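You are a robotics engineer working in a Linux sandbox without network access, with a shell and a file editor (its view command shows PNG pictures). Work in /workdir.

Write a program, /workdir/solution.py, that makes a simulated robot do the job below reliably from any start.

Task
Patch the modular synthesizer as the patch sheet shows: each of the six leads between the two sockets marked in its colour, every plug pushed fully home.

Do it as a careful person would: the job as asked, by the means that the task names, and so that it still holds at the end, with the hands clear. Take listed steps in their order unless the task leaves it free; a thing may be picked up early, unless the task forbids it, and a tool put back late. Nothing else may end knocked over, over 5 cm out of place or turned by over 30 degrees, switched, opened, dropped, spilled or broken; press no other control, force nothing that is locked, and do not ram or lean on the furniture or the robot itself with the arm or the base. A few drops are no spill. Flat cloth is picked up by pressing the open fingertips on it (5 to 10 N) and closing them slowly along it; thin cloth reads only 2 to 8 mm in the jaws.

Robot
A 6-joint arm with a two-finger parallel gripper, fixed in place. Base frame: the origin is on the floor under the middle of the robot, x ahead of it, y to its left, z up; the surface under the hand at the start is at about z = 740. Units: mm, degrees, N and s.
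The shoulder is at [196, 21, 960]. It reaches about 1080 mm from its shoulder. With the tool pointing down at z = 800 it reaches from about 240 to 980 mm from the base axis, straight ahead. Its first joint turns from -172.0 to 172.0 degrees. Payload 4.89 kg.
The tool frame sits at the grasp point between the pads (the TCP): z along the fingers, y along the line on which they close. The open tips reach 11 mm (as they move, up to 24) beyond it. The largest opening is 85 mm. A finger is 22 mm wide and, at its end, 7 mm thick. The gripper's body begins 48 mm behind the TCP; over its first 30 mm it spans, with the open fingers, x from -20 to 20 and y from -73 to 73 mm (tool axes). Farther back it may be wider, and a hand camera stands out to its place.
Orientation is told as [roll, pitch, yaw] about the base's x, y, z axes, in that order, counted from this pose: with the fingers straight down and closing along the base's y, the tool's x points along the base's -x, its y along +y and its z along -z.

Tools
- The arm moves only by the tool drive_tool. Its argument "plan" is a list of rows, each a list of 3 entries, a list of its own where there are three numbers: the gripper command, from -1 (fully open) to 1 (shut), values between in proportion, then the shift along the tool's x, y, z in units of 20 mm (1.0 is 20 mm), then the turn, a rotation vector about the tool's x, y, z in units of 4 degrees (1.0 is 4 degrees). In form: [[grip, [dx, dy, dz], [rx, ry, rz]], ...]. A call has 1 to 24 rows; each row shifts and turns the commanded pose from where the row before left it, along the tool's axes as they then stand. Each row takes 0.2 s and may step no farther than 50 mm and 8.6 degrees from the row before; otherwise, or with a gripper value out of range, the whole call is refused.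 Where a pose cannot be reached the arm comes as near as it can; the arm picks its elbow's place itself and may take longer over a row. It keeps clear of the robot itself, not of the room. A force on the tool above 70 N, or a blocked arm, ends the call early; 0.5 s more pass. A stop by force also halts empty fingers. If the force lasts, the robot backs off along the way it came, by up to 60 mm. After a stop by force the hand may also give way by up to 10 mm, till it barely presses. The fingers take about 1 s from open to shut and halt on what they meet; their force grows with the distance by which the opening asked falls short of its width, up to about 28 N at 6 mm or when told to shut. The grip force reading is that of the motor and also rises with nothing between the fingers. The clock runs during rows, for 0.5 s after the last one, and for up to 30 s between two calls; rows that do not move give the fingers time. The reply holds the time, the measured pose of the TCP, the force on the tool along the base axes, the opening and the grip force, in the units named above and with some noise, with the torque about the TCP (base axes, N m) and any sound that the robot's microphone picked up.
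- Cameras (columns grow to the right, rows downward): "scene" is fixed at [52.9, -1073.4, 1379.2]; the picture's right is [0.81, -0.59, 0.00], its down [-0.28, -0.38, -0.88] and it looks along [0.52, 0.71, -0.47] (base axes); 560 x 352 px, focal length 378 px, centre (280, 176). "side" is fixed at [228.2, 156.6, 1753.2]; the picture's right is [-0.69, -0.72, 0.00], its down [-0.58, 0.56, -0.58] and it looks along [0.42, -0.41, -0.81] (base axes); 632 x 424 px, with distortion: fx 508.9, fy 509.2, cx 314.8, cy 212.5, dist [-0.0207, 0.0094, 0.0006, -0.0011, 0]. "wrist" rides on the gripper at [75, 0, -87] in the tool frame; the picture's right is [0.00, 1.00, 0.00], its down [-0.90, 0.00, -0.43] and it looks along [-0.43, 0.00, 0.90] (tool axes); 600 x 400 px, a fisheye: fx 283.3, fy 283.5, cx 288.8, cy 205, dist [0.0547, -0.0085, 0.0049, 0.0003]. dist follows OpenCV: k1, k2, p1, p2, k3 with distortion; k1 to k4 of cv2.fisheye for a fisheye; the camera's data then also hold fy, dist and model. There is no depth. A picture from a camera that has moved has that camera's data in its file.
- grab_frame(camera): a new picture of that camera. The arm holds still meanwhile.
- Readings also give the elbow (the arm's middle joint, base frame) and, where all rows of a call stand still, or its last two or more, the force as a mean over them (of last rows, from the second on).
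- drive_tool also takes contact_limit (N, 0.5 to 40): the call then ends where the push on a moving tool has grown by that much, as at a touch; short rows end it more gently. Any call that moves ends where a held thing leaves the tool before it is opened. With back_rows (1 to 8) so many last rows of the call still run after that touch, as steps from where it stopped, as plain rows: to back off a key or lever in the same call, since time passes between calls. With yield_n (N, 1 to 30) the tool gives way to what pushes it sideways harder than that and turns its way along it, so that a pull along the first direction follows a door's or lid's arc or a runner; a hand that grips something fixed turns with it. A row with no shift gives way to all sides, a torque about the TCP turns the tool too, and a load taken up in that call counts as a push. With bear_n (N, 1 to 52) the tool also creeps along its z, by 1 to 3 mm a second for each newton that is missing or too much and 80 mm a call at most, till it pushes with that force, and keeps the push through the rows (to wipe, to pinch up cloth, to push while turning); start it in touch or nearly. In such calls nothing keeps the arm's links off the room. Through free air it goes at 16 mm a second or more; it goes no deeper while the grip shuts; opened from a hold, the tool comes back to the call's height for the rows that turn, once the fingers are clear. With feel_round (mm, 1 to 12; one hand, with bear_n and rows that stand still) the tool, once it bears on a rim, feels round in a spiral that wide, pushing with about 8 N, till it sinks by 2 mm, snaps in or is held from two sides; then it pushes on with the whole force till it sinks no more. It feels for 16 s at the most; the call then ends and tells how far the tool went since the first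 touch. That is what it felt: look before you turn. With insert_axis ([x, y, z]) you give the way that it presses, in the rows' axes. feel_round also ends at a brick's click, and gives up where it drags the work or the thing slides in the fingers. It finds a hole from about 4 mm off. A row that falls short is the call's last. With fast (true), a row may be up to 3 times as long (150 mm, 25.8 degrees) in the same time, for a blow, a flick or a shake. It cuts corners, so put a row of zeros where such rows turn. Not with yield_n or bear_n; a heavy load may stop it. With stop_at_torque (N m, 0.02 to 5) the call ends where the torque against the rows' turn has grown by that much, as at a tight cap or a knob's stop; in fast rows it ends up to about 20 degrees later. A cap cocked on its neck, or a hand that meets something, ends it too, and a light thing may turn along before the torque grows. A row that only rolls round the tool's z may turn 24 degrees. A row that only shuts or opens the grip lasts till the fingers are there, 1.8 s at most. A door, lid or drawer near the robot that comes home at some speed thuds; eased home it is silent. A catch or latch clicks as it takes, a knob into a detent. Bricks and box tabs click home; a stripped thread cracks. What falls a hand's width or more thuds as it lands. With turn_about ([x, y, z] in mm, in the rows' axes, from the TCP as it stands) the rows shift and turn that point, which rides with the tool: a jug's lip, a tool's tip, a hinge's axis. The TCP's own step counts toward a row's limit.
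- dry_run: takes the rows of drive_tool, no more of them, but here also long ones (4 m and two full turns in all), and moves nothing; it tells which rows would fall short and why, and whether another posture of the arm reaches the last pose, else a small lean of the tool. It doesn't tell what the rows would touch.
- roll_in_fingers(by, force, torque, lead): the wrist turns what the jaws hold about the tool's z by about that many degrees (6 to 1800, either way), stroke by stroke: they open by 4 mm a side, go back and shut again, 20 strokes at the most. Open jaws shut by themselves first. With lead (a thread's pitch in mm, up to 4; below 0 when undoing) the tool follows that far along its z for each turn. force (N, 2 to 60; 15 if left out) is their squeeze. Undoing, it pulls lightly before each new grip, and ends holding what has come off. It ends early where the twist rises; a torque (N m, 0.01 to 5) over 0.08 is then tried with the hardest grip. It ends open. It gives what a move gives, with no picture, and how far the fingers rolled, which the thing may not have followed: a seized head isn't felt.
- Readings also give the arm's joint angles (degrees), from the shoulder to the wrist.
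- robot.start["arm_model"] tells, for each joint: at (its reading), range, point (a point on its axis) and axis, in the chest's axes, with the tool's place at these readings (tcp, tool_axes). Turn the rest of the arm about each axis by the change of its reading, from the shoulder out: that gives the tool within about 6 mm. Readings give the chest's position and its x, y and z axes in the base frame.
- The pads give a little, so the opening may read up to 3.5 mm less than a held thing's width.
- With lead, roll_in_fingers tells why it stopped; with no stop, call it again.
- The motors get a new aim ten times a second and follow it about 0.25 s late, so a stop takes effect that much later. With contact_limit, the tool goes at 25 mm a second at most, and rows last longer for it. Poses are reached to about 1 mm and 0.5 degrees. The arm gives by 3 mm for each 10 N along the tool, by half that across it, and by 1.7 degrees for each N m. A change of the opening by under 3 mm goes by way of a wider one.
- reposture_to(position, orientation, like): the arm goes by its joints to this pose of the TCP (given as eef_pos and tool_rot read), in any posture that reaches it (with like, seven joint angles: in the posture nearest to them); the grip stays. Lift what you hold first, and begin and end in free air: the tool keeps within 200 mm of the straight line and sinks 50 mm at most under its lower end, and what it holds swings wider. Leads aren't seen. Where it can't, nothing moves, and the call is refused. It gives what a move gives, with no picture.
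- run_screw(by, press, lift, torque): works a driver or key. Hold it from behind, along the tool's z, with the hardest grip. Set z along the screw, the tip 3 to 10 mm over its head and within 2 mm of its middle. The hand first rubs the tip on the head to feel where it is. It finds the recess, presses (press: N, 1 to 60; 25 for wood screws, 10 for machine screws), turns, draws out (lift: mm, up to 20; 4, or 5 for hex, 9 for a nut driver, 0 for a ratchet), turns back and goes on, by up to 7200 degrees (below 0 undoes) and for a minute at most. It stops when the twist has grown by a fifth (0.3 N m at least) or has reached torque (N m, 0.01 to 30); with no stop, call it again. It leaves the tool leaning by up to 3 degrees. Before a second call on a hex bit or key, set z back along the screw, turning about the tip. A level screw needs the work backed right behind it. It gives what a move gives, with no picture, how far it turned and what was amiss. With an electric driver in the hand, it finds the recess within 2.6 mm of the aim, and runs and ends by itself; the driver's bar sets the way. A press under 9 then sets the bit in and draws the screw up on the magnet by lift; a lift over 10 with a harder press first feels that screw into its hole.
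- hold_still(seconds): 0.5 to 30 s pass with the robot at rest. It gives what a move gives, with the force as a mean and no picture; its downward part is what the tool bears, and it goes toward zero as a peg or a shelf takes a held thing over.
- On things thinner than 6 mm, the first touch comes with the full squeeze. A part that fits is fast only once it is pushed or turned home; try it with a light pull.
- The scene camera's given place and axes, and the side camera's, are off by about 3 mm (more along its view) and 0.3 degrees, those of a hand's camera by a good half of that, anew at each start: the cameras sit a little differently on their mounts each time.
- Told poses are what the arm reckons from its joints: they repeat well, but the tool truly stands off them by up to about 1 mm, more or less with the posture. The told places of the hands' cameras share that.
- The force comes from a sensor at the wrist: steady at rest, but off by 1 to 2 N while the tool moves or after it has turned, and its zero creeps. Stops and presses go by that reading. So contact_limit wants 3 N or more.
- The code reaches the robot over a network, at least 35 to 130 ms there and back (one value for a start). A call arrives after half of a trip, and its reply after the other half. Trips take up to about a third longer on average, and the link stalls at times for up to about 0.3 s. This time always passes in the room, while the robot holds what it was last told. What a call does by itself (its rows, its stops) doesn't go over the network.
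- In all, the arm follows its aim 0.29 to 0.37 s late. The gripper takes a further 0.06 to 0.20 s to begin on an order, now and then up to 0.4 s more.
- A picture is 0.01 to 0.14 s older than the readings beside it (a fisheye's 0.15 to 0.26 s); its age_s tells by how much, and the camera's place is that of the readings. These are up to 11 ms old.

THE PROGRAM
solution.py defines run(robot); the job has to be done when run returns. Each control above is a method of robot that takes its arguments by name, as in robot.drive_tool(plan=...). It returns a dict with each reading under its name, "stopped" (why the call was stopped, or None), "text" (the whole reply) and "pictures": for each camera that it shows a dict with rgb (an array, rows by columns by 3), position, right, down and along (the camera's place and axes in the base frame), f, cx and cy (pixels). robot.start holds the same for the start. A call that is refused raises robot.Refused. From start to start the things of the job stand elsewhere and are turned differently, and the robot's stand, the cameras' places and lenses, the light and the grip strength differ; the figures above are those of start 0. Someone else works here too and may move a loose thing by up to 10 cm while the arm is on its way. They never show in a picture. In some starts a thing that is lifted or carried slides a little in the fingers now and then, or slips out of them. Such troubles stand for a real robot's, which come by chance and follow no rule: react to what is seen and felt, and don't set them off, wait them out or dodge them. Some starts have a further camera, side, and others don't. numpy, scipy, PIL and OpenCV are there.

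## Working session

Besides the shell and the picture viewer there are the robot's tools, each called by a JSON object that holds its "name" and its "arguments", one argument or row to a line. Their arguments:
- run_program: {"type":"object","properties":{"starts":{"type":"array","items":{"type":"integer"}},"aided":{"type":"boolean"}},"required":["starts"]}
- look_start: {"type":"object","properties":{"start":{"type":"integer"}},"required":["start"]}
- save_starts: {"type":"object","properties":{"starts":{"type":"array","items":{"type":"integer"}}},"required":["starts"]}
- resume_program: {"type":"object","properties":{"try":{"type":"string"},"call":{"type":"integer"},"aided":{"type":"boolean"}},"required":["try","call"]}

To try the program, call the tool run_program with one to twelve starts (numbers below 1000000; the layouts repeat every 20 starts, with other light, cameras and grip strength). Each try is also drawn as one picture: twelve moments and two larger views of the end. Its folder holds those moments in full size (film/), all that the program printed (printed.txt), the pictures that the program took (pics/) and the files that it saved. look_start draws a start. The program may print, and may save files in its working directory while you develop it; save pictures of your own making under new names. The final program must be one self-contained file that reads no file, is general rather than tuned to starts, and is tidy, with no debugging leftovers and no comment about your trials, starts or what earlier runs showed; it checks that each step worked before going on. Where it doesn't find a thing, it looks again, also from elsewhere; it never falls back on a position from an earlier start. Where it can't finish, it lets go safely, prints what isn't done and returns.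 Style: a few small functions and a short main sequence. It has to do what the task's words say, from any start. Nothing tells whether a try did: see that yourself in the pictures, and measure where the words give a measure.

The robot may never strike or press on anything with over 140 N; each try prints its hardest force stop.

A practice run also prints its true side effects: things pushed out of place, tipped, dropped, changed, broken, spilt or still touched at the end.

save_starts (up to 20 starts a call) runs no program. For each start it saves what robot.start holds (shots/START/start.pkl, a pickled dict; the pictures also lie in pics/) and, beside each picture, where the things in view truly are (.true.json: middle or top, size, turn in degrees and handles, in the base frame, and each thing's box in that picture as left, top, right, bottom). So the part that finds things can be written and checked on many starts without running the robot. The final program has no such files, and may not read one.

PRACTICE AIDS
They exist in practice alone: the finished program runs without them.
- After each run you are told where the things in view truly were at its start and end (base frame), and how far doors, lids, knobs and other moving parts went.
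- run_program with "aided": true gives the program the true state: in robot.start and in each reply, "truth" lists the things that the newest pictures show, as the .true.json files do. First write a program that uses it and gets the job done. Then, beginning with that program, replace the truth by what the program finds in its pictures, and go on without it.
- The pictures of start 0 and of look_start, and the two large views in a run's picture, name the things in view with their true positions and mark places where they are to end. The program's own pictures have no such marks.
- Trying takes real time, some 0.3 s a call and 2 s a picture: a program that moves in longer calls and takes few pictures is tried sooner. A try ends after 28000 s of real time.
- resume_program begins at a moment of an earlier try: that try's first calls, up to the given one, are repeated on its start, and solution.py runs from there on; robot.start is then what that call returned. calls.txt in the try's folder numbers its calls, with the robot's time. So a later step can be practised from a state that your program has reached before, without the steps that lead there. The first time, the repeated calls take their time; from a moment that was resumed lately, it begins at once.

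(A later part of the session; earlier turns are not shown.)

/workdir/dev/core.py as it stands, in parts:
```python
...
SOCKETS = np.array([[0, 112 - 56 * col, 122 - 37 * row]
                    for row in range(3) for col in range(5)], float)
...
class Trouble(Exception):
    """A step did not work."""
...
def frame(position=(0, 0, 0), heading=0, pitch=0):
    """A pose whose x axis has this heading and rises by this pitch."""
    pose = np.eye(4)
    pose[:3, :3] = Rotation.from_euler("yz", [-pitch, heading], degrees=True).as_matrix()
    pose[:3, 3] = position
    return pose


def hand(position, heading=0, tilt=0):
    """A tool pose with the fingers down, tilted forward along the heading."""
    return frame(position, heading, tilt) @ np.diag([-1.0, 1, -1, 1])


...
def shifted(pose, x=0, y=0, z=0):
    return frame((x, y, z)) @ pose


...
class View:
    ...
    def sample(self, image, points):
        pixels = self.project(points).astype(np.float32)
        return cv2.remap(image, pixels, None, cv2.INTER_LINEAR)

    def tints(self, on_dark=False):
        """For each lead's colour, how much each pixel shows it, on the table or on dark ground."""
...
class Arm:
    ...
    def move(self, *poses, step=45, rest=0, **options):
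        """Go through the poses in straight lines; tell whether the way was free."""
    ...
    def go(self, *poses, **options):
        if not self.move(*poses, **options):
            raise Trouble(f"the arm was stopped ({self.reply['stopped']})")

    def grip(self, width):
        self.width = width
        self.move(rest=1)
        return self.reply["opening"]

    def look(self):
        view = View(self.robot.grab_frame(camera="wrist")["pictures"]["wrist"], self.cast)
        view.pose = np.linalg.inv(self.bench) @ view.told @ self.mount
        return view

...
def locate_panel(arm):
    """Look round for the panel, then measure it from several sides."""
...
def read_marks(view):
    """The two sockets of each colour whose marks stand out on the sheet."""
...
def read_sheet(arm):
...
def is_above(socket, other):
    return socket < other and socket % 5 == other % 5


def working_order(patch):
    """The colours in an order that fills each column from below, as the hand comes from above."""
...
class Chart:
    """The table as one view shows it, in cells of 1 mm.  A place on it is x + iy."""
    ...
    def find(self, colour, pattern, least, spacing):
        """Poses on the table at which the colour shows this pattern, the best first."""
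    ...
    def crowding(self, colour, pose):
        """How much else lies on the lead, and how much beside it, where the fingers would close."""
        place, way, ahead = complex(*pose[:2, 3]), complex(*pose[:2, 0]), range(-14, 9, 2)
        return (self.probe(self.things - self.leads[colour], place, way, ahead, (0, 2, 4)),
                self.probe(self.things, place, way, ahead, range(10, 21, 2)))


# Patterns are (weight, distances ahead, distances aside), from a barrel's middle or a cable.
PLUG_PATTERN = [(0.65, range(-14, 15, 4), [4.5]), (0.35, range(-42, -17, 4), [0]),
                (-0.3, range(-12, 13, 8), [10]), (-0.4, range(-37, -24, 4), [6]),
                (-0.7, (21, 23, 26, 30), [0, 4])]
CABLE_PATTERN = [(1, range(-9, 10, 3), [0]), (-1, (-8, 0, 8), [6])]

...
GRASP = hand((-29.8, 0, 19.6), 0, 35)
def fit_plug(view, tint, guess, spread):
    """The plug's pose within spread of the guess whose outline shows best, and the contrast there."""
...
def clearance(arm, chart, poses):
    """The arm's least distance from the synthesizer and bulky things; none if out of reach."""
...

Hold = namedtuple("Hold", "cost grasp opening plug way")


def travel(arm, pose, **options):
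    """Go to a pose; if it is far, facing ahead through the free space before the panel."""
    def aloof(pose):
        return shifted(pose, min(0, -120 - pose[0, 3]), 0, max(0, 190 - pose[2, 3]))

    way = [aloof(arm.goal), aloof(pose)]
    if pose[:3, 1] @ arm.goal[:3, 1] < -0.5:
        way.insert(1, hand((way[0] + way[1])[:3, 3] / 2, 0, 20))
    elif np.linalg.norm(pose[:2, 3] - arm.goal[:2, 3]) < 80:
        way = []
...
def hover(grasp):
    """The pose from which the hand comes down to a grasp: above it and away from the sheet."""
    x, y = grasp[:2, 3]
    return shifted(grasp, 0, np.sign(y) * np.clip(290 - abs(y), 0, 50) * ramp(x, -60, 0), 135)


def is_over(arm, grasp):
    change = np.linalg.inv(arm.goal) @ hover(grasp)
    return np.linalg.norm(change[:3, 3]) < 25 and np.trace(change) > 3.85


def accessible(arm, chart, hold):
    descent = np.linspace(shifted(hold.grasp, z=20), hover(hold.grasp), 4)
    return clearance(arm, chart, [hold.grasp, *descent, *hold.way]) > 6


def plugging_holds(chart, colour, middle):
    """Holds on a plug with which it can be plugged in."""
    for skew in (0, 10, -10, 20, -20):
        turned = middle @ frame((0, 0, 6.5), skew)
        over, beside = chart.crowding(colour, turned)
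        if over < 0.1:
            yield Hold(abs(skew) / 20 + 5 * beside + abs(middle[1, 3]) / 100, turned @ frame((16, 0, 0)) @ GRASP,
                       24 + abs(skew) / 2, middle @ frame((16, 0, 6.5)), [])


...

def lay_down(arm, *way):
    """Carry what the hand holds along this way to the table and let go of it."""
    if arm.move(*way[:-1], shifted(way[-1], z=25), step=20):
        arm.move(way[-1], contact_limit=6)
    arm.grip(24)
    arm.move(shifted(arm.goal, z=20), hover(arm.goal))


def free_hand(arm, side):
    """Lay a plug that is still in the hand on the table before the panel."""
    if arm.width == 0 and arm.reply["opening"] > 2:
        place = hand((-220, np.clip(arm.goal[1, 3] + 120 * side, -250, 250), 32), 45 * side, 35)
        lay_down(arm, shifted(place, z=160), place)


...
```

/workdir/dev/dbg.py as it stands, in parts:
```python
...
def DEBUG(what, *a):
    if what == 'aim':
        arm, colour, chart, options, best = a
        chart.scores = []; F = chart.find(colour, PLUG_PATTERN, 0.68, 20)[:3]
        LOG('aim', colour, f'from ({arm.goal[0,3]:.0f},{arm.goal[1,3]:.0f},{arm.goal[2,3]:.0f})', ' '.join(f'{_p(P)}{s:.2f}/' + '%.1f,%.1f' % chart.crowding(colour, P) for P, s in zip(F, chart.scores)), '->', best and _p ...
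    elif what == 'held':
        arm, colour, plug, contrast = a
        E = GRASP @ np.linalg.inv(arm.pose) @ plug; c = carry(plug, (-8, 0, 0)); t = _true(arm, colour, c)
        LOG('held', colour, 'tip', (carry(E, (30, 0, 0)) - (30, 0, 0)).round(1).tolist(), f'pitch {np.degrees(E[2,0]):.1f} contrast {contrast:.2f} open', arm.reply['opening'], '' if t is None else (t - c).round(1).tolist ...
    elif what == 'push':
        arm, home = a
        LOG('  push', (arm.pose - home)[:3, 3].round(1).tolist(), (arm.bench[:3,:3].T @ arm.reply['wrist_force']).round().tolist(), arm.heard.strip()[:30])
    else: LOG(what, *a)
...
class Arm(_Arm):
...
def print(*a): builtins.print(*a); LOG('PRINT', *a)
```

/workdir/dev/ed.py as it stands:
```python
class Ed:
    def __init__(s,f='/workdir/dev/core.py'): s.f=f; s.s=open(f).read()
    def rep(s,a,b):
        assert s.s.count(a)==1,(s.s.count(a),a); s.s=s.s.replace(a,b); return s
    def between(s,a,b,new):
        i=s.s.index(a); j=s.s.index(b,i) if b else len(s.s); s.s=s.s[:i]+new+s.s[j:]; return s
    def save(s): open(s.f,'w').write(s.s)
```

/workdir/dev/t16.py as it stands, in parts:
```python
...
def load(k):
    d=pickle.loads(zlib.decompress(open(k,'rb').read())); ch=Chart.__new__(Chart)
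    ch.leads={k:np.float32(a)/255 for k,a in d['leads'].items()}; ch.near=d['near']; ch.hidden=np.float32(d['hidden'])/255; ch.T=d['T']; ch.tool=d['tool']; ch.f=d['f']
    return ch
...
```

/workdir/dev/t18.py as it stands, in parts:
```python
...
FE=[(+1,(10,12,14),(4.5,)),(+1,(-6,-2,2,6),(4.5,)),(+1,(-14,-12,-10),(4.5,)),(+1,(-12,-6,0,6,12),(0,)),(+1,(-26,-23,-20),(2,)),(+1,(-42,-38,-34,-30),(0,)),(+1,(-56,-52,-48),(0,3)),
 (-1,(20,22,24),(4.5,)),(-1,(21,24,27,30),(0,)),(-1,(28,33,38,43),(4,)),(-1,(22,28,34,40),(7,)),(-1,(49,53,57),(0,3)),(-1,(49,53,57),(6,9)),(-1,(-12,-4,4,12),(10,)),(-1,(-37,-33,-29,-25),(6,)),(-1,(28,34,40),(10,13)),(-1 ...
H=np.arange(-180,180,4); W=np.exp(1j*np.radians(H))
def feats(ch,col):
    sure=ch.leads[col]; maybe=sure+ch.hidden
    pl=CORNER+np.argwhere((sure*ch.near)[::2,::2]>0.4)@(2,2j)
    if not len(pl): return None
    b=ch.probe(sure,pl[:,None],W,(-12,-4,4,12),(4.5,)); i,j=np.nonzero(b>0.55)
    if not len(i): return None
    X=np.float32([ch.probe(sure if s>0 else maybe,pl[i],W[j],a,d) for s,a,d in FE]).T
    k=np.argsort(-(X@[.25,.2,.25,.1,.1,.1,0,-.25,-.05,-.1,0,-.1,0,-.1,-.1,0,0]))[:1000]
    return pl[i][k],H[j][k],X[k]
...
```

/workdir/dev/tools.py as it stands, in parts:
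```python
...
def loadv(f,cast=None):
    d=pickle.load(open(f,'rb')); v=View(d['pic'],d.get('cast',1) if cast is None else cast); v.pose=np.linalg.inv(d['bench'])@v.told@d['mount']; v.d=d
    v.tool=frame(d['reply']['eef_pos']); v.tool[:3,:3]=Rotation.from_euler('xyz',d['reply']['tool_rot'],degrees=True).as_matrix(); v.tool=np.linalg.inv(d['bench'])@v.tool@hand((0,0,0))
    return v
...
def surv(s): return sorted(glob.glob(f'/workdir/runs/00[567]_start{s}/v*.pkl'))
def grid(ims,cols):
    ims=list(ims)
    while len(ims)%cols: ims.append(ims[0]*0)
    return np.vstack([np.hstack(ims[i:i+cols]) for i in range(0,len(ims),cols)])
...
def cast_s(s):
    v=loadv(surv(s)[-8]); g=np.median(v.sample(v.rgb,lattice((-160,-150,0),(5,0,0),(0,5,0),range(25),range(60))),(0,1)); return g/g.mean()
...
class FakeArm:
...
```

```bash
cd /workdir && cat > dev/t19.py <<'E'
from t18 import *
from scipy.optimize import linprog
import scipy.sparse as sp
D=pickle.load(open('tmp/feat.pkl','rb'))
POS=[];NEG=[]
for f,col,P,pl,h,X in D:
    neg=np.ones(len(pl),bool)
    for p,hh,ok in P:
        d=(pl-p)*np.exp(-1j*np.radians(hh)); a=abs((h-hh+180)%360-180)
        m=(abs(d.real)<5)&(abs(d.imag)<3.5)&(a<6)
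        if ok and m.any(): POS.append((f,col,pl[m],h[m],X[m]))
        neg&=~((abs(d)<18))
    if neg.any(): NEG.append((f,col,pl[neg],h[neg],X[neg],len(P)))
def ev(w,n=8):
    for real in (1,0):
        ps=sorted((float((X@w).max()),f,c) for f,c,_,_,X in POS if (f[0]!='s')==real)
        ns=sorted(((float((X@w).max()),f,c,str(p[(X@w).argmax()]),int(h[(X@w).argmax()])) for f,c,p,h,X,k in NEG if (f[0]!='s')==real and (not real or c!='orange' and (k==2 or (X@w0).max()<.85))),reverse=True)
        print('real' if real else 'syn',len(ps),np.percentile([p[0] for p in ps],[0,1,5,20,50]).round(2),len(ns),np.percentile([p[0] for p in ns],[100,99,95,80]).round(2))
        if real: print([(round(p[0],2),*p[1:]) for p in ps[:n]]); print([(round(p[0],2),*p[1:]) for p in ns[:n]])
    bad=[]
    for f,col,P,pl,h,X in D:
        for p,hh,ok in P:
            m=abs(pl-p)<(18 if f[0]!='s' or len(P)==1 else 6)
            if ok and m.any():
                i=np.flatnonzero(m)[(X[m]@w).argmax()]; d=(pl[i]-p)*np.exp(-1j*np.radians(hh)); a=abs((h[i]-hh+180)%360-180)
                if abs(d.real)>7 or abs(d.imag)>4.5 or a>9: bad.append((f,col[0],round(d.real),round(d.imag),round(a)))
    print(len(bad),bad[:16])
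w0=np.array([.25,.15,.25,0,.1,.25,0,-.25,-.35,-.1,0,0,0,-.3,-.4,0,0])
if __name__=='__main__':
    ev(w0,3)
    w=w0.copy(); sg=np.array([f[0] for f in FE]); hard=[]
    N2=[n for n in NEG if n[0][0]=='s' or n[1]!='orange' and (n[5]==2 or (n[4]@w0).max()<.85)]
    for it in range(7):
        A=np.array([X[(X@w).argmax()] for *_,X in POS]); hard+=[(k,n[4][(n[4]@w).argmax()]) for k,n in enumerate(N2)]
        B=np.array([x for k,x in hard]); ks=[k for k,x in hard]; nf=len(FE); nP=len(A); nN=len(N2)
        M=sp.bmat([[-A*sg,np.ones((nP,1)),-sp.eye(nP),None],[B*sg,-np.ones((len(B),1)),None,-sp.csr_matrix((np.ones(len(B)),(range(len(B)),ks)),shape=(len(B),nN))]])
        r=linprog(np.r_[np.full(nf,1.5),0,np.ones(nP+nN)],A_ub=M,b_ub=-np.ones(nP+len(B)))
        w=r.x[:nf]*sg; s=w.clip(0).sum(); w/=s; print(round(r.fun),w.round(2).tolist(),round(r.x[nf]/s,2),round(1/s,2))
    ev(w)
E
time timeout 280 python3 dev/t19.py
```

```text
real 501 [0.48 0.55 0.69 0.78 0.91] 597 [0.85 0.75 0.68 0.63]
[(0.48, '011_start6/v139.pkl', 'white'), (0.49, '011_start6/v141.pkl', 'white'), (0.51, '011_start6/v135.pkl', 'white')]
[(0.85, '011_start6/v241.pkl', 'red', '(-102-176j)', 124), (0.83, '011_start17/v129.pkl', 'yellow', '(-162+298j)', 168), (0.81, '011_start17/v105.pkl', 'yellow', '(-162+298j)', 168)]
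syn 599 [0.44 0.6  0.71 0.81 0.94] 587 [0.96 0.85 0.77 0.72]
44 [('005_start0/v012.pkl', 'w', 3, -2, 12), ('005_start14/v012.pkl', 'y', 7, -2, 0), ('006_start10/v004.pkl', 'w', -12, 2, 172), ('006_start10/v016.pkl', 'w', -7, 4, 172), ('006_start5/v018.pkl', 'r', 7, 0, 3), ('006_start6/v012.pkl', 'y', 7, 1, 3), ('007_start15/v004.pkl', 'b', -3, 7, 2), ('007_start18/v016.pkl', 'r', 3, -5, 2), ('011_start17/v016.pkl', 'y', 8, 1, 2), ('011_start17/v095.pkl', 'y', 1, -16, 3), ('011_start17/v111.pkl', 'y', -1, -14, 3), ('011_start17/v119.pkl', 'y', 1, -14, 3), ('011_start17/v127.pkl', 'y', -3, -14, 3), ('011_start17/v135.pkl', 'y', -1, -14, 3), ('011_start6/v135.pkl', 'w', -13, 1, 177), ('011_start6/v139.pkl', 'w', -10, -3, 175)]
67 [0.0, 0.34, 0.0, 0.62, 0.0, 0.01, 0.02, -0.0, -0.0, -0.0, -0.16, -0.0, -0.0, -0.0, -0.21, -0.21, -0.0] 0.81 0.08
136 [0.19, 0.26, 0.1, 0.39, 0.0, 0.05, 0.02, -0.0, -0.04, -0.19, -0.32, -0.12, -0.02, -0.16, -0.09, -0.1, -0.11] 0.75 0.06
109 [0.21, 0.27, 0.15, 0.27, 0.02, 0.04, 0.04, -0.05, -0.06, -0.16, -0.28, -0.22, -0.03, -0.21, -0.15, -0.19, -0.05] 0.71 0.06
109 [0.2, 0.24, 0.13, 0.34, 0.02, 0.04, 0.03, -0.11, -0.07, -0.07, -0.14, -0.15, -0.1, -0.21, -0.15, -0.16, -0.03] 0.73 0.06
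109 [0.2, 0.25, 0.14, 0.32, 0.03, 0.04, 0.03, -0.1, -0.08, -0.09, -0.18, -0.14, -0.07, -0.21, -0.15, -0.17, -0.03] 0.73 0.06
109 [0.2, 0.25, 0.14, 0.32, 0.03, 0.04, 0.04, -0.1, -0.08, -0.08, -0.18, -0.14, -0.08, -0.2, -0.14, -0.17, -0.05] 0.73 0.06
109 [0.2, 0.25, 0.14, 0.32, 0.03, 0.04, 0.03, -0.1, -0.08, -0.08, -0.18, -0.14, -0.08, -0.2, -0.14, -0.17, -0.04] 0.73 0.06
real 501 [0.68 0.73 0.77 0.85 0.94] 597 [0.82 0.72 0.67 0.62]
[(0.68, '011_start17/v127.pkl', 'yellow'), (0.68, '006_start8/v018.pkl', 'green'), (0.71, '011_start6/v141.pkl', 'white'), (0.72, '010_start5/v014.pkl', 'white'), (0.73, '011_start17/v103.pkl', 'yellow'), (0.73, '008_start17/v012.pkl', 'yellow'), (0.74, '009_start12/v014.pkl', 'white'), (0.74, '011_start6/v135.pkl', 'white')]
[(0.82, '011_start6/v118.pkl', 'yellow', '(-150-22j)', -180), (0.81, '011_start6/v178.pkl', 'yellow', '(-146-26j)', -176), (0.8, '011_start6/v162.pkl', 'yellow', '(-146-26j)', -176), (0.8, '011_start6/v239.pkl', 'yellow', '(-146-28j)', 164), (0.79, '011_start6/v135.pkl', 'yellow', '(-146-28j)', 160), (0.72, '005_start3/v016.pkl', 'red', '(-4-322j)', -172), (0.72, '007_start17/v016.pkl', 'yellow', '(-26+310j)', 140), (0.7, '011_start17/v049.pkl', 'blue', '(-102+50j)', 124)]
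syn 599 [0.71 0.76 0.83 0.91 0.97] 587 [0.78 0.7  0.66 0.6 ]
17 [('005_start0/v012.pkl', 'w', 3, -2, 12), ('006_start8/v018.pkl', 'g', -13, 2, 0), ('007_start15/v004.pkl', 'b', -3, 5, 2), ('007_start18/v016.pkl', 'r', 3, -5, 2), ('009_start17/v016.pkl', 'y', 8, 1, 2), ('011_start17/v016.pkl', 'y', 8, 1, 2), ('011_start17/v095.pkl', 'y', 5, 14, 5), ('011_start17/v103.pkl', 'y', 13, 7, 111), ('011_start17/v111.pkl', 'y', 3, 14, 5), ('011_start17/v119.pkl', 'y', 1, -14, 3), ('011_start17/v127.pkl', 'y', 10, -5, 103), ('011_start17/v127.pkl', 'y', 12, 9, 99), ('011_start17/v135.pkl', 'y', -1, -14, 3), ('011_start6/v213.pkl', 'r', 2, -17, 18), ('011_start6/v218.pkl', 'r', 0, 17, 15), ('011_start6/v227.pkl', 'r', 2, -16, 15)]
real	0m2.238s
user	0m2.184s
sys	0m0.250s
```

```bash
cd /workdir && python3 - <<'E'
s=open('dev/t18.py').read()
s=s.replace("(-1,(-24,-22),(7,))]","(-1,(-24,-22),(7,)),\n (1,range(-14,15,4),[4.5]),(1,range(-12,13,6),[0]),(1,range(-50,-19,6),[1]),(-1,(21,25,31,39),(2,4.5,7,11)),(-1,(50,56),(0,3,7)),(-1,range(-12,13,8),[10]),(-1,range(-36,-23,4),[6.5])]")
s=s.replace("-.1,-.1,0,0]))","-.1,-.1,0,0,0,0,0,0,0,0,0]))")
open('dev/t18.py','w').write(s)
s=open('dev/t19.py').read()
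s=s.replace("-.3,-.4,0,0])","-.3,-.4,0,0,0,0,0,0,0,0,0])")
open('dev/t19.py','w').write(s)
E
python3 dev/t18.py; cat > dev/t20.py <<'E'
from t19 import *
for w in ([.6,.3,.1,-.6,-.2,-.2,-.2],[.6,.25,.15,-.6,-.2,-.2,-.15]): ev(np.r_[np.zeros(17),w],7)
E
python3 dev/t20.py
```

```text
1338 1247762
real 501 [0.7  0.74 0.78 0.86 0.96] 597 [0.83 0.71 0.66 0.61]
[(0.7, '011_start17/v127.pkl', 'yellow'), (0.72, '011_start17/v103.pkl', 'yellow'), (0.72, '006_start8/v018.pkl', 'green'), (0.72, '010_start5/v014.pkl', 'white'), (0.74, '011_start6/v141.pkl', 'white'), (0.74, '011_start17/v127.pkl', 'yellow'), (0.74, '009_start12/v014.pkl', 'white')]
[(0.83, '011_start6/v178.pkl', 'yellow', '(-146-26j)', -176), (0.82, '011_start6/v118.pkl', 'yellow', '(-148-24j)', -176), (0.81, '011_start6/v162.pkl', 'yellow', '(-146-26j)', -176), (0.8, '011_start6/v135.pkl', 'yellow', '(-144-24j)', -176), (0.8, '011_start6/v239.pkl', 'yellow', '(-146-26j)', -176), (0.74, '007_start17/v016.pkl', 'yellow', '(-26+310j)', 144), (0.71, '005_start3/v016.pkl', 'red', '(-2-324j)', -168)]
syn 599 [0.67 0.74 0.85 0.92 0.97] 587 [0.81 0.71 0.67 0.62]
24 [('005_start0/v012.pkl', 'w', 3, -2, 12), ('006_start8/v018.pkl', 'g', -11, 2, 0), ('007_start15/v004.pkl', 'b', -3, 5, 2), ('007_start18/v016.pkl', 'r', 3, -5, 2), ('009_start17/v016.pkl', 'y', 8, 1, 2), ('009_start17/v016.pkl', 'y', 8, 1, 2), ('011_start17/v016.pkl', 'y', 8, 1, 2), ('011_start17/v016.pkl', 'y', 8, 1, 2), ('011_start17/v095.pkl', 'y', 5, 14, 1), ('011_start17/v103.pkl', 'y', 13, 7, 111), ('011_start17/v111.pkl', 'y', 3, 14, 5), ('011_start17/v119.pkl', 'y', 1, -14, 3), ('011_start17/v127.pkl', 'y', 8, -7, 115), ('011_start17/v127.pkl', 'y', 11, 7, 111), ('011_start17/v135.pkl', 'y', -1, -14, 3), ('011_start6/v213.pkl', 'r', 2, -17, 18)]
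real 501 [0.7  0.73 0.77 0.86 0.95] 597 [0.85 0.71 0.67 0.61]
[(0.7, '010_start5/v014.pkl', 'white'), (0.71, '011_start6/v141.pkl', 'white'), (0.72, '011_start17/v127.pkl', 'yellow'), (0.73, '009_start12/v014.pkl', 'white'), (0.73, '006_start8/v018.pkl', 'green'), (0.73, '006_start5/v012.pkl', 'white'), (0.74, '007_start19/v004.pkl', 'white')]
[(0.85, '011_start6/v178.pkl', 'yellow', '(-146-26j)', -176), (0.84, '011_start6/v118.pkl', 'yellow', '(-148-24j)', -176), (0.83, '011_start6/v162.pkl', 'yellow', '(-146-26j)', -176), (0.82, '011_start6/v135.pkl', 'yellow', '(-144-24j)', -176), (0.82, '011_start6/v239.pkl', 'yellow', '(-146-26j)', -176), (0.74, '007_start17/v016.pkl', 'yellow', '(-26+310j)', 144), (0.71, '005_start3/v016.pkl', 'red', '(-2-324j)', -168)]
syn 599 [0.67 0.72 0.85 0.92 0.97] 587 [0.81 0.72 0.67 0.62]
20 [('005_start0/v012.pkl', 'w', 3, -2, 12), ('006_start6/v012.pkl', 'y', 7, 1, 3), ('006_start8/v018.pkl', 'g', -11, 2, 0), ('007_start15/v004.pkl', 'b', -3, 5, 2), ('007_start18/v016.pkl', 'r', 3, -5, 2), ('009_start17/v016.pkl', 'y', 8, 1, 2), ('009_start17/v016.pkl', 'y', 8, 1, 2), ('011_start12/v228.pkl', 'g', 3, 0, 12), ('011_start17/v016.pkl', 'y', 8, 1, 2), ('011_start17/v016.pkl', 'y', 8, 1, 2), ('011_start17/v095.pkl', 'y', 5, 14, 5), ('011_start17/v111.pkl', 'y', 3, 14, 5), ('011_start17/v119.pkl', 'y', 1, -14, 3), ('011_start17/v127.pkl', 'y', -1, -14, 3), ('011_start17/v135.pkl', 'y', -1, -14, 3), ('011_start6/v213.pkl', 'r', 2, -17, 18)]
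```

```bash
cd /workdir && awk -F'[[ ]' '$2>=157 && $2<=260' runs/011_start12/log.txt | cut -c1-230; awk -F'[[ ]' '$2>=143 && $2<=156' runs/011_start6/log.txt | cut -c1-230;  grep -h push runs/011*/log.txt | awk '{print $4,$5,$6,$7}' | tr '\n' ' '
```

```text
[157 294s] held white tip [-0.1, 0.7, -0.7] pitch 2.7 contrast 0.37 open 12.8 [-7.1, -0.1, 2.1]
[160 301s]   push [2.1, 0.1, -2.2] [-11.0, 2.0, -1.0] 
[161 302s]   push [4.4, 0.3, -2.1] [-10.0, 1.0, -3.0] 
[162 303s]   push [4.9, 0.2, -2.1] [-17.0, 2.0, -2.0] 
[163 304s]   push [5.0, 0.2, -2.1] [-21.0, 2.0, -2.0] 
[172 317s] PRINT white lead: the plug did not snap home; trying again
[178 329s] aim white from (-118,270,319) (-212,22,88°)0.77/0.0,0.0 -> (-212,8,88°)
[180 333s] aim white from (-212,8,161) (-212,26,84°)0.76/0.0,0.0 -> (-213,12,84°)
[183 339s] took 12.8 26.1 1.0
[186 345s] held white tip [-0.0, 0.9, -2.4] pitch 0.5 contrast 0.38 open 13.1 [-4.5, 0.2, 1.2]
[189 352s]   push [1.0, 0.1, -1.2] [-10.0, -1.0, -1.0] 
[190 353s]   push [3.8, -0.3, -1.1] [-10.0, 0.0, -1.0] : snap
[195 360s] aim green from (-120,270,319)  -> None
[197 365s] aim green from (-119,-271,319) (-74,-154,20°)0.99/0.0,0.0 (-88,-116,20°)0.98/0.0,0.0 -> (-101,-121,20°)
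[199 369s] aim green from (-101,-120,161) (-86,-116,20°)1.00/0.0,0.0 (-72,-154,20°)1.00/0.0,0.0 -> (-99,-121,20°)
[202 376s] took 12.5 31.6 14.8
[203 378s]     [] stopped in row 6: the held thing left the tool; the commanded pose is now the measured one [0.1, -0.2, 0.9] [-101.0, -124.0, 32.0]
[203 378s] PRINT green lead: the arm was stopped (stopped in row 6: the held thing left the tool; the commanded pose is now the measured one); trying again
[205 382s] aim green from (-121,270,319)  -> None
[207 386s] aim green from (-120,-270,320) (-74,-174,0°)1.00/0.0,0.0 (-82,-140,24°)0.99/0.0,0.0 (-158,-172,-160°)0.70/0.0,0.0 -> (-95,-146,24°)
[209 390s] aim green from (-94,-145,162) (-72,-174,0°)1.00/0.0,0.0 (-80,-140,24°)0.99/0.0,0.0 -> (-93,-146,24°)
[212 396s] took 12.8 26.1 0.7
[218 412s] held green tip [-0.0, -0.0, 0.6] pitch -0.2 contrast 0.42 open 13.1 [1.4, -0.4, -1.5]
[221 419s]   push [-0.1, 0.5, 0.3] [-16.0, -1.0, 1.0] : snap
[226 426s] aim green from (-120,-269,320) (-154,-248,-84°)0.98/0.0,0.0 -> (-155,-234,-84°)
[228 430s] aim green from (-156,-234,161) (-154,-252,-84°)0.99/0.0,0.0 -> (-155,-238,-84°)
[231 436s] took 12.8 25.7 0.9
[234 442s] held green tip [-0.0, -0.2, 1.2] pitch 1.2 contrast 0.42 open 12.8 [-0.3, 0.1, -0.3]
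[237 448s]   push [1.2, -0.2, 0.1] [-13.0, -0.0, -0.0] : snap
[242 455s] aim red from (-120,-270,319) (48,-298,4°)0.95/0.0,0.0 (44,-258,4°)0.94/0.0,0.0 -> (30,-259,4°)
[244 460s] aim red from (30,-290,162) (46,-256,4°)0.99/0.0,0.0 (48,-296,4°)0.99/0.0,0.0 -> (32,-257,4°)
[247 466s] took 12.8 26.1 1.2
[251 474s] held red tip [-0.0, 0.0, 0.2] pitch -0.2 contrast 0.43 open 12.8 [0.1, -0.3, -0.6]
[254 481s]   push [0.4, -0.2, 0.5] [-15.0, -2.0, 1.0] : snap
[259 488s] aim red from (-120,-271,320) (-192,-142,-96°)0.98/0.0,0.0 -> (-191,-128,-96°)
[143 277s] aim white from (-19,-330,283)  -> None
[148 290s]     ['heard: pop'] None [0.3, 0.7, -0.6] [-29.0, -55.0, 105.0]
[154 309s] held white tip [-0.0, -1.1, -0.2] pitch 0.6 contrast 0.39 open 12.7 [0.4, 1.1, -1.4]
[0.8, -0.1, 0.3] [-16.0, [0.6, 0.2, 0.4] [-13.0, [1.1, 0.3, -0.3] [-11.0, [0.8, -0.2, -0.3] [-13.0, [2.2, 0.2, 0.1] [-11.0, [1.4, -0.4, 0.2] [-12.0, [0.8, 0.3, 0.2] [-13.0, [2.1, 0.1, -2.2] [-11.0, [4.4, 0.3, -2.1] [-10.0, [4.9, 0.2, -2.1] [-17.0, [5.0, 0.2, -2.1] [-21.0, [1.0, 0.1, -1.2] [-10.0, [3.8, -0.3, -1.1] [-10.0, [-0.1, 0.5, 0.3] [-16.0, [1.2, -0.2, 0.1] [-13.0, [0.4, -0.2, 0.5] [-15.0, [1.2, 0.3, 0.2] [-11.0, [-0.8, 0.1, 0.9] [-17.0, [0.9, -0.2, 0.8] [-15.0, [1.1, 0.4, 0.5] [-10.0, [-1.0, 0.2, 0.7] [-18.0, [1.0, 0.3, -0.0] [-12.0, [-0.0, 0.0, 0.2] [-14.0, [1.3, -0.1, 0.1] [-10.0, [1.2, -0.1, -0.2] [-9.0, [2.9, 0.1, -0.3] [-9.0, [0.3, 0.1, 0.2] [-12.0, [0.8, 0.2, 0.2] [-12.0, [1.1, 0.2, -0.0] [-14.0, [1.0, -0.0, -0.5] [-16.0, [0.8, 0.0, 0.4] [-13.0, [1.6, 0.0, 0.0] [-12.0, [1.6, 0.1, 0.2] [-15.0, 
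```

```bash
cd /workdir/dev && python3 - <<'E'
from ed import Ed
e=Ed()
e.between("PLUG_PATTERN = [","CABLE_PATTERN =",'''PLUG_PATTERN = [(0.6, range(-14, 15, 4), [4.5]), (0.3, range(-12, 13, 6), [0]), (0.1, range(-50, -19, 6), [1]),
                (-0.6, (21, 25, 31, 39), (2, 4.5, 7, 11)), (-0.2, (50, 56), (0, 3, 7)),
                (-0.2, range(-12, 13, 8), [10]), (-0.2, range(-36, -23, 4), [6.5])]
''')
e.rep('''Hold = namedtuple("Hold", "cost grasp opening plug way")
''','''Hold = namedtuple("Hold", "cost grasp opening plug way")


class Lead:
    """What is known of one lead."""

    def __init__(self, colour, sockets):
        self.colour, self.sockets, self.plugged = colour, sockets, set()
        self.side = 1          # it is thought to lie left (1) or right (-1) of the panel
        self.tangled = False   # it is to be lifted clear rather than drawn over the table
        self.misses = []       # places at which it could not be taken
''')
e.between("def plugging_holds","def lay_down",'''def plugging_holds(chart, lead, middle):
    """Holds on a plug with which it can be plugged in."""
    for skew in (0, 10, -10, 20, -20):
        turned = middle @ frame((0, 0, 6.5), skew)
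        over, beside = chart.crowding(lead.colour, turned)
        if over < 0.1 and beside < 0.3:
            yield Hold(abs(skew) / 20 + 5 * beside + abs(middle[1, 3]) / 100, turned @ frame((16, 0, 0)) @ GRASP,
                       24 + abs(skew) / 2, middle @ frame((16, 0, 6.5)), [])


def towing_holds(chart, lead, spot, to_plug):
    """Holds on a plug or on cable this far from one, with the way on which to draw it to a better place."""
    x, y = spot[:2, 3]
    on_plug = to_plug == 0
    back = max(-220, (-80 if x < -200 else -180 if on_plug else -300) - x)
    out = np.sign(y) * np.clip(abs(y), 0 if lead.plugged else 260, 300) - y
    turn = np.clip(-np.degrees(np.arctan2(spot[1, 0], spot[0, 0])), -90, 90) * (on_plug and x < 0)
    for heading, skew in product((0, 180), (0, 22, -22, 45, -45)):
        turned = spot @ frame(heading=heading + skew)
        cost = 30 + abs(skew) / 15 + 20 * sum(chart.crowding(lead.colour, turned)) + to_plug / 30
        for tilt in (0, 15, 30, 45):
            tool = hand((-11 + tilt / 4, 0, 0), 0, tilt) @ frame((-11, 0, -24))
            grasp, end = turned @ tool, shifted(turned @ frame(heading=turn) @ tool, back, out)
            way = [shifted(grasp, 0, out / 2, 25), shifted(grasp, back / 3, out, 40),
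                   shifted(end, z=40), shifted(end, z=6)]
            yield Hold(cost + tilt / 40 - abs(turn) / 20 - turned[0, 0] / 2, grasp,
                       22 + abs(skew) * (0.6 if on_plug else 0.3),
                       spot @ frame((16, 0, 6.5)) if on_plug else None, way)


def holds(chart, lead):
    """All holds on a lead; its cable is only taken while both plugs are loose."""
    plugs = chart.find(lead.colour, PLUG_PATTERN, 0.73, 20)[:2 - len(lead.plugged)]
    for middle in plugs:
        yield from plugging_holds(chart, lead, middle)
        yield from towing_holds(chart, lead, middle, 0)
    for spot in [] if lead.plugged else chart.find(lead.colour, CABLE_PATTERN, 0.5, 12):
        to_plug = min((np.linalg.norm((spot - middle)[:3, 3]) for middle in plugs), default=300)
        if to_plug > 45:
            yield from towing_holds(chart, lead, spot, to_plug)


def choose_hold(arm, chart, lead, loyalty):
    """The best hold that the arm gets at, favouring those right under the hand."""
    def misses(hold):
        return sum(np.linalg.norm(hold.grasp[:2, 3] - place) < 25 for place in lead.misses)

    options = sorted(holds(chart, lead),
                     key=lambda hold: hold.cost + 5 * misses(hold) - loyalty * is_over(arm, hold.grasp))
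    return next((hold for hold in options if misses(hold) < 2 and accessible(arm, chart, hold)), None)


def aim(arm, lead):
    """Hover over the best hold in sight, and return it as seen from there."""
    wanted = None
    for loyalty in (2, 2, 6, 18):
        view = arm.look()
        chart = Chart(view, arm.pose)
        hold = choose_hold(arm, chart, lead, loyalty)
        DEBUG("aim", arm, lead.colour, chart, hold)
        if hold is None:
            break
        if not is_over(arm, hold.grasp):
            wanted = hold
            travel(arm, hover(hold.grasp), rest=2)
        elif hold.plug is None:
            return hold
        else:
            plug, _ = fit_plug(view, view.tints()[lead.colour], hold.plug, (8, 4, 0, 0, 0, 8))
            return hold._replace(grasp=plug @ np.linalg.inv(hold.plug) @ hold.grasp)
    if wanted:
        lead.misses.append(wanted.grasp[:2, 3])


def search(arm, lead):
    """Look over the table for a hold on a lead."""
    arm.width = 85
    for x, y, z in ((-120, 270, 320), (-120, -270, 320), (-160, 0, 320), (-20, 330, 280), (-20, -330, 280)):
        travel(arm, hand((x, y * lead.side, z)), rest=2)
        hold = aim(arm, lead)
        if hold:
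            lead.side = 1 if hold.grasp[1, 3] > 0 else -1
            return hold


def take(arm, lead, hold):
    """Come down to the table and shut the fingers on the lead."""
    arm.width = hold.opening
    arm.go(shifted(hold.grasp, z=20), step=25)
    arm.move(shifted(hold.grasp, z=-0.5), step=4, contact_limit=8)
    thickness, short = arm.grip(0), (arm.pose - hold.grasp)[2, 3]
    DEBUG("took", thickness, short.round(1), arm.reply["wrist_force"][2])
    if not (1 < thickness < 9 if hold.plug is None else 11.5 < thickness < 13.8 and short < 3.5):
        lead.misses.append(hold.grasp[:2, 3])
        arm.grip(hold.opening)
        arm.move(shifted(hold.grasp, z=20), hover(hold.grasp))
        raise Trouble("the fingers missed the lead")


''')
e.between("def free_hand",None,'''def free_hand(arm, lead):
    """Lay a plug that is still in the hand on the table before the panel."""
    if arm.width == 0 and arm.reply["opening"] > 2:
        y = np.clip(arm.goal[1, 3] + 120 * lead.side, -250, 250)
        place = hand((-220, y, 32), 45 * lead.side, 35)
        lay_down(arm, shifted(place, z=160), place)


# ------------------------------------------------------------- plugging in

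def lay_out(arm, lead):
    """Carry a lead's first plug so that the other comes to lie beside the panel's front."""
    if lead.tangled:
        x, y = arm.goal[:2, 3]
        arm.go(hand((min(x, -120), y, 200), 0, 20), hand((-120, y, 480), 0, 20),
               hand((-90, 300 * lead.side, 480), 0, 20), step=25, rest=8)
        arm.go(hand((-90, 300 * lead.side, 390), 0, 20), hand((-90, 150 * lead.side, 320), 0, 30), step=15)
    else:
        arm.go(hand((-230, 240 * lead.side, 190), 0, 20), step=25)
    lead.misses.clear()


def line_up(arm, lead, socket):
    """See how the plug sits in the fingers; return the tool's pose with the plug home."""
    y = np.clip(SOCKETS[socket, 1] + 28 * lead.side, -84, 84)
    travel(arm, frame((-56, y, 168)) @ GRASP, step=30, rest=2)
    view = arm.look()
    plug, contrast = fit_plug(view, view.tints(on_dark=True)[lead.colour],
                              arm.pose @ np.linalg.inv(GRASP), (0, 3, 8, 0, 20, 2))
    DEBUG("held", arm, lead.colour, plug, contrast)
    grasp = np.linalg.inv(plug) @ arm.pose
    if contrast < 0.15 or abs(plug[2, 0]) > 0.2 or not 11.5 < arm.reply["opening"] < 13.8:
        raise Trouble("the plug sits badly in the fingers")
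    return frame(SOCKETS[socket]) @ grasp


def push_home(arm, home):
    """Push the held plug on till it snaps, and let go of it; tell whether it snapped."""
    arm.heard = ""
    for beyond in (5, 7, 9, 11):
        free = arm.move(shifted(home, beyond), step=4, contact_limit=25)
        DEBUG("push", arm, home)
        if "snap" in arm.heard or not free:
            break
    arm.move(arm.pose)
    arm.grip(26)
    return "snap" in arm.heard


def insert(arm, lead, socket):
    """Put the held plug into the socket; where it does not snap home, take it farther back and push again."""
    for lift in (0, 0, 1.5, -1.5):
        home = shifted(line_up(arm, lead, socket), z=lift)
        arm.go(shifted(home, -56, 0, 168 - SOCKETS[socket, 2]), shifted(home, -45), shifted(home, -35), step=25)
        if arm.move(shifted(home, -22), step=1.7, contact_limit=7):
            break
        arm.go(shifted(home, -56), step=15)
    else:
        raise Trouble("the pin did not find its socket")
    snapped = push_home(arm, home)
    if not snapped:
        arm.go(shifted(arm.goal, -7), step=4)
        arm.grip(0)
        snapped = push_home(arm, home)
    if snapped:
        lead.plugged.add(socket)
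    arm.go(arm.goal @ frame((0, 0, -60)), step=20)
    if not snapped:
        unplug(arm, lead, socket)
        raise Trouble("the plug did not snap home")


def unplug(arm, lead, socket):
    grasp = frame(SOCKETS[socket]) @ GRASP
    arm.width = 26
    travel(arm, grasp @ frame((0, 0, -100)))
    arm.go(grasp @ frame((0, 0, -25)), step=25)
    arm.move(grasp, contact_limit=8)
    arm.grip(0)
    lead.plugged.discard(socket)
    arm.go(shifted(grasp, -45), step=5)
    arm.go(shifted(grasp, -60), shifted(grasp, -60, 0, 168 - SOCKETS[socket, 2]), step=25)


def advance(arm, lead):
    """Take the next step with a lead: draw it to a better place, or plug in one end."""
    hold = search(arm, lead)
    if hold:
        take(arm, lead, hold)
        if hold.way:
            lay_down(arm, *hold.way)
            return
        arm.go(shifted(arm.goal, z=20), hover(hold.grasp), step=25)
    elif lead.plugged:
        unplug(arm, lead, *lead.plugged)
        lead.side *= -1 if lead.tangled else 1
        lead.tangled = True
    else:
        raise Trouble("the lead was not found")
    if not lead.plugged:
        lay_out(arm, lead)
    insert(arm, lead, max(lead.sockets - lead.plugged, key=lambda socket: (lead.side * SOCKETS[socket, 1], socket)))


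def patch_lead(arm, lead):
    for _ in range(14):
        try:
            advance(arm, lead)
        except Trouble as trouble:
            print(f"{lead.colour} lead: {trouble}; trying again")
            lead.tangled = lead.tangled or arm.width == 0
            free_hand(arm, lead)
        if lead.plugged == lead.sockets:
            return
    raise Trouble(f"the {lead.colour} lead could not be plugged in")


def inspect(arm, leads):
    """Look along the panel, and forget the plugs that no view shows at its face."""
    arm.width = 85
    for x, y in ((-50, 84), (-50, 28), (-50, -28), (-50, -84)):
        travel(arm, hand((x, y, 210), 0, -10), rest=2)
        arm.look()


def run(robot):
    arm = Arm(robot)
    locate_panel(arm)
    patch = read_sheet(arm)
    leads = [Lead(colour, patch[colour]) for colour in working_order(patch)]
    for lead in leads:
        patch_lead(arm, lead)
    inspect(arm, leads)
''')
e.save()
e=Ed('/workdir/dev/dbg.py')
e.rep("arm, colour, chart, options, best = a","arm, colour, chart, best = a")
e.save()
E
cat > t21.py <<'E'
from tools import *
for s in (0,3,5,8,12,17):
    v=loadv(surv(s)[-4],cast_s(s)); a=FakeArm(s,v); ch=Chart(v,v.tool)
    print(s,[[round(clearance(a,ch,[hand((x,y,z),0,t) for y in (84,-84)])) for t in (0,-10,-20)] for x,z in ((-50,210),(-60,190),(-75,190),(-90,180))])
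print(read_marks(loadv(surv(0)[-3],cast_s(0))))
F=sorted(glob.glob('/workdir/runs/011_start12/v*.pkl'))[-3:]
save('a.png',grid([loadv(f).rgb for f in F],3))
E
cd ..; python3 dev/t21.py
```

```text
0 [[18, 2, -13], [1, 3, -13], [15, 17, 2], [29, 31, 11]]
3 [[18, 2, -13], [1, 3, -13], [15, 17, 2], [29, 31, 11]]
5 [[18, 2, -13], [1, 3, -13], [15, 17, 2], [29, 31, 11]]
8 [[18, 2, -13], [1, 3, -13], [15, 17, 2], [29, 31, 11]]
12 [[18, 2, -13], [1, 3, -13], [15, 17, 2], [29, 31, 11]]
17 [[18, 2, -13], [1, 3, -13], [15, 17, 2], [29, 31, 11]]
{'white': {8, 4}, 'red': {0, 1}, 'orange': {9, 12}, 'yellow': {6, 7}, 'green': {2, 3}, 'blue': {5, 13}}
```

View /workdir/tmp/a.png

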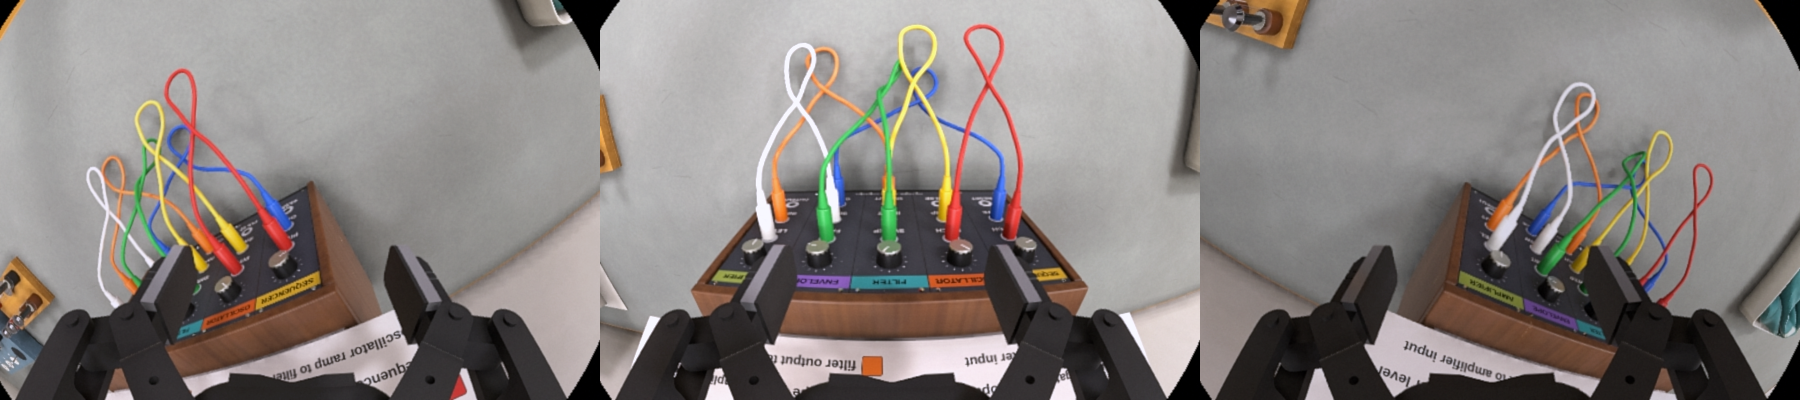

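```bash
cd /workdir && cat > dev/t22.py <<'E'
from tools import *
P={'white': {8, 4}, 'red': {0, 1}, 'orange': {9, 12}, 'yellow': {6, 7}, 'green': {2, 3}, 'blue': {5, 13}}
def sc(f):
    v=loadv(f); t=v.tints()
    return np.array([v.sample(t[c],SOCKETS[None]-(1,0,0))[0,s] for c in P for s in P[c]])
if __name__=='__main__':
  np.set_printoptions(precision=2,suppress=True,linewidth=200)
  for f in sorted(glob.glob('/workdir/runs/011_start12/v*.pkl'))[-3:]+['runs/011_start12/v004.pkl','runs/011_start6/v004.pkl','runs/011_start17/v004.pkl','runs/011_start6/v241.pkl']: print(sc(f))
E
python3 dev/t22.py
```

```text
[0.   0.   1.   1.   0.   1.   1.   1.   0.75 0.   0.   1.  ]
[1.   1.   1.   1.   1.   0.   1.   0.   1.   1.   0.42 1.  ]
[0.01 0.68 0.   0.   1.   1.   0.   1.   1.   1.   1.   0.  ]
[0. 0. 0. 0. 0. 0. 0. 0. 0. 0. 0. 0.]
[0. 0. 0. 0. 0. 0. 0. 0. 0. 0. 0. 0.]
[0. 0. 0. 0. 0. 0. 0. 0. 0. 0. 0. 0.]
[0. 1. 0. 0. 1. 0. 1. 0. 1. 1. 0. 1.]
```

```bash
cd /workdir/dev && python3 - <<'E'
from ed import Ed
e=Ed()
e.between("def free_hand","# ------------------------------------------------------------- plugging in",'''def free_hand(arm, side=1):
    """Lay a plug that is still in the hand on the table before the panel."""
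    if arm.width == 0 and arm.reply["opening"] > 2:
        place = hand((-220, np.clip(arm.goal[1, 3] + 120 * side, -250, 250), 32), 45 * side, 35)
        lay_down(arm, shifted(place, z=160), place)


''')
e.between("def patch_lead",None,'''def patch_lead(arm, lead):
    for _ in range(14):
        if lead.plugged == lead.sockets:
            return
        try:
            advance(arm, lead)
        except Trouble as trouble:
            print(f"{lead.colour} lead: {trouble}")
            lead.tangled = lead.tangled or arm.width == 0
            free_hand(arm, lead.side)


# ---------------------------------------------------------------- checking

def inspect(arm, leads):
    """Look along the panel; return the sockets at whose face no view shows the right plug."""
    faulty = set().union(*(lead.sockets for lead in leads))
    arm.width = 85
    for y in (84, 0, -84):
        travel(arm, hand((-50, y, 210), 0, 10), rest=2)
        view = arm.look()
        tints = view.tints()
        for lead in leads:
            shown = view.sample(tints[lead.colour], SOCKETS[None] - (1, 0, 0))[0]
            faulty -= {socket for socket in lead.plugged if shown[socket] > 0.4}
        DEBUG("unseen", faulty)
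    return faulty


def clear_sockets(arm, leads, faulty):
    """Take out the plugs in and above the faulty sockets, so that these can be patched anew."""
    for lead in reversed(leads):
        for socket in sorted(lead.plugged):
            if any(socket == other or is_above(socket, other) for other in faulty):
                unplug(arm, lead, socket)
                free_hand(arm, lead.side)


def patch_all(arm, leads):
    faulty = set()
    for _ in range(3):
        clear_sockets(arm, leads, faulty)
        for lead in leads:
            patch_lead(arm, lead)
        faulty = inspect(arm, leads)
        if not faulty:
            return
    raise Trouble("some plugs are not home")


def run(robot):
    arm, leads = Arm(robot), []
    try:
        locate_panel(arm)
        patch = read_sheet(arm)
        leads = [Lead(colour, patch[colour]) for colour in working_order(patch)]
        patch_all(arm, leads)
        print("All six leads are patched.")
    except (Trouble, robot.Refused) as trouble:
        left = [lead.colour for lead in leads if lead.plugged != lead.sockets] if leads else "all"
        print(f"Not done: {trouble}. Leads left to patch: {left}")
        free_hand(arm)
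    if leads:
        arm.move(hand((-250, arm.goal[1, 3], 300), 0, 10))
''')
e.save()
E
cd ..; cat dev/core.py dev/dbg.py > solution.py; python3 -c "import solution"; cat dev/t13.py
```

```text
from tools import *
import core
for s in range(20):
    f=surv(s); c=cast_s(s); t0=time.time(); out=[]
    v=loadv(f[-3],c); p=read_marks(v); assert p=={'red':{0,1},'green':{2,3},'yellow':{6,7},'white':{8,4},'blue':{5,13},'orange':{12,9}},p
    r=[]
    for col,t in v.tints(True).items():
        sc=np.sort(v.sample(cv2.dilate(cv2.morphologyEx(t,cv2.MORPH_OPEN,np.ones((7,7))),np.ones((5,5))),MARKS[None])[0]); r.append(sc[-3]/sc[-2])
    for k,cols in ((-4,'blue white yellow'),(-1,'green red orange')):
        v=loadv(f[k],c); ch=Chart(v,v.tool); arm=FakeArm(s,v)
        for col in cols.split():
            h=next((h for h in sorted(holds(ch,col,True),key=lambda h:h.cost) if accessible(arm,ch,h)),None)
            out.append(col[0]+(' NONE' if h is None else f" {'CAB' if h.plug is None else 'TURN' if h.way else ''}({h.grasp[0,3]:.0f},{h.grasp[1,3]:.0f},{head_of(h.grasp@hand((0,0,0))):.0f},t{np.degrees(np.arccos(-h.grasp[2,2])):.0f})"))
    print(s,'%.2f'%max(r),' '.join(out).replace(',t35',''),f'{time.time()-t0:.1f}s')
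print(working_order(p))
```

```bash
cd /workdir; rm -f log.txt; sed -i 's/h=next((h for h in sorted.*/h=choose_hold(arm,ch,Lead(col,p[col]),0)/' dev/t13.py; python3 dev/t13.py
```

```text
0 0.36 b (59,223,-14) w (39,315,-12) y CAB(151,310,0,t15) g (14,-220,0) r (110,-289,32) o CAB(-67,-367,-158,t15) 6.1s
1 0.42 b CAB(32,228,0,t30) w CAB(76,266,12,t0) y (-14,344,0) g (28,-233,4) r CAB(156,-262,16,t30) o (59,-348,-16) 5.6s
2 0.33 b (41,217,-14) w CAB(28,286,0,t0) y (126,393,4) g CAB(7,-220,8,t15) r (6,-266,0) o (101,-397,22) 5.3s
3 0.35 b (-10,226,-8) w CAB(115,325,-28,t30) y (-90,282,0) g (69,-225,20) r (151,-257,12) o (52,-373,4) 5.4s
4 0.39 b CAB(72,278,-12,t0) w (59,219,-20) y CAB(34,328,0,t0) g (-10,-225,4) r TURN(155,-226,14,t45) o (101,-370,-24) 5.7s
5 0.36 b CAB(-90,194,-20,t0) w (77,273,12) y CAB(34,340,-20,t0) g (30,-242,0) r (126,-244,8) o (73,-344,16) 5.2s
6 0.35 b (-100,64,8) w (114,283,-30) y (127,423,12) g (51,-238,24) r (-41,-255,12) o (0,-353,-4) 5.6s
7 0.37 b (45,221,-20) w (111,301,12) y (134,355,4) g (24,-241,4) r (145,-232,16) o (142,-371,-4) 5.5s
8 0.37 b CAB(117,229,-17,t45) w (53,243,12) y (18,355,4) g (61,-225,12) r TURN(155,-281,-6,t45) o TURN(11,-348,2,t15) 5.4s
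9 0.36 b (51,221,-20) w CAB(18,308,0,t0) y (27,372,-16) g (44,-222,10) r (68,-254,-8) o (131,-374,-36) 5.7s
10 0.37 b (42,220,-10) w (-11,253,12) y CAB(72,304,0,t0) g (80,-262,8) r CAB(2,-190,68,t30) o CAB(58,-338,-28,t0) 5.3s
11 0.39 b (73,221,-20) w (94,297,-4) y (130,379,-4) g CAB(80,-218,25,t45) r (20,-249,4) o (131,-315,-12) 5.3s
12 0.43 b (0,217,4) w CAB(96,232,-24,t45) y (-47,357,20) g (-103,-123,20) r (30,-259,4) o (82,-363,4) 5.3s
13 0.37 b CAB(-11,204,0,t15) w CAB(58,278,4,t0) y (-14,362,-8) g (77,-227,20) r (92,-255,-4) o CAB(103,-371,16,t15) 5.5s
14 0.34 b (-96,164,-8) w (35,295,20) y CAB(59,225,-8,t45) g (-105,-179,12) r (4,-257,4) o (61,-368,-36) 5.2s
15 0.39 b (-48,183,-4) w (59,253,12) y (141,359,12) g (-92,-156,-28) r (18,-252,0) o (8,-341,6) 5.3s
16 0.38 b (20,220,-10) w (140,248,-8) y (146,363,30) g (12,-223,4) r (142,-253,6) o (-58,-350,-8) 5.4s
17 0.38 b (16,222,-2) w (5,315,-20) y TURN(142,270,-28,t45) g (10,-224,8) r TURN(135,-237,9,t45) o (17,-345,-20) 5.2s
18 0.36 b TURN(105,221,-18,t45) w CAB(36,366,-28,t0) y (70,385,-32) g (141,-256,16) r (-48,-199,-4) o (45,-371,-12) 5.3s
19 0.40 b (39,222,-16) w (2,252,0) y (-5,346,-16) g (-4,-223,4) r (51,-259,12) o (-44,-357,-4) 5.3s
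('blue', 'orange', 'yellow', 'white', 'green', 'red')
```

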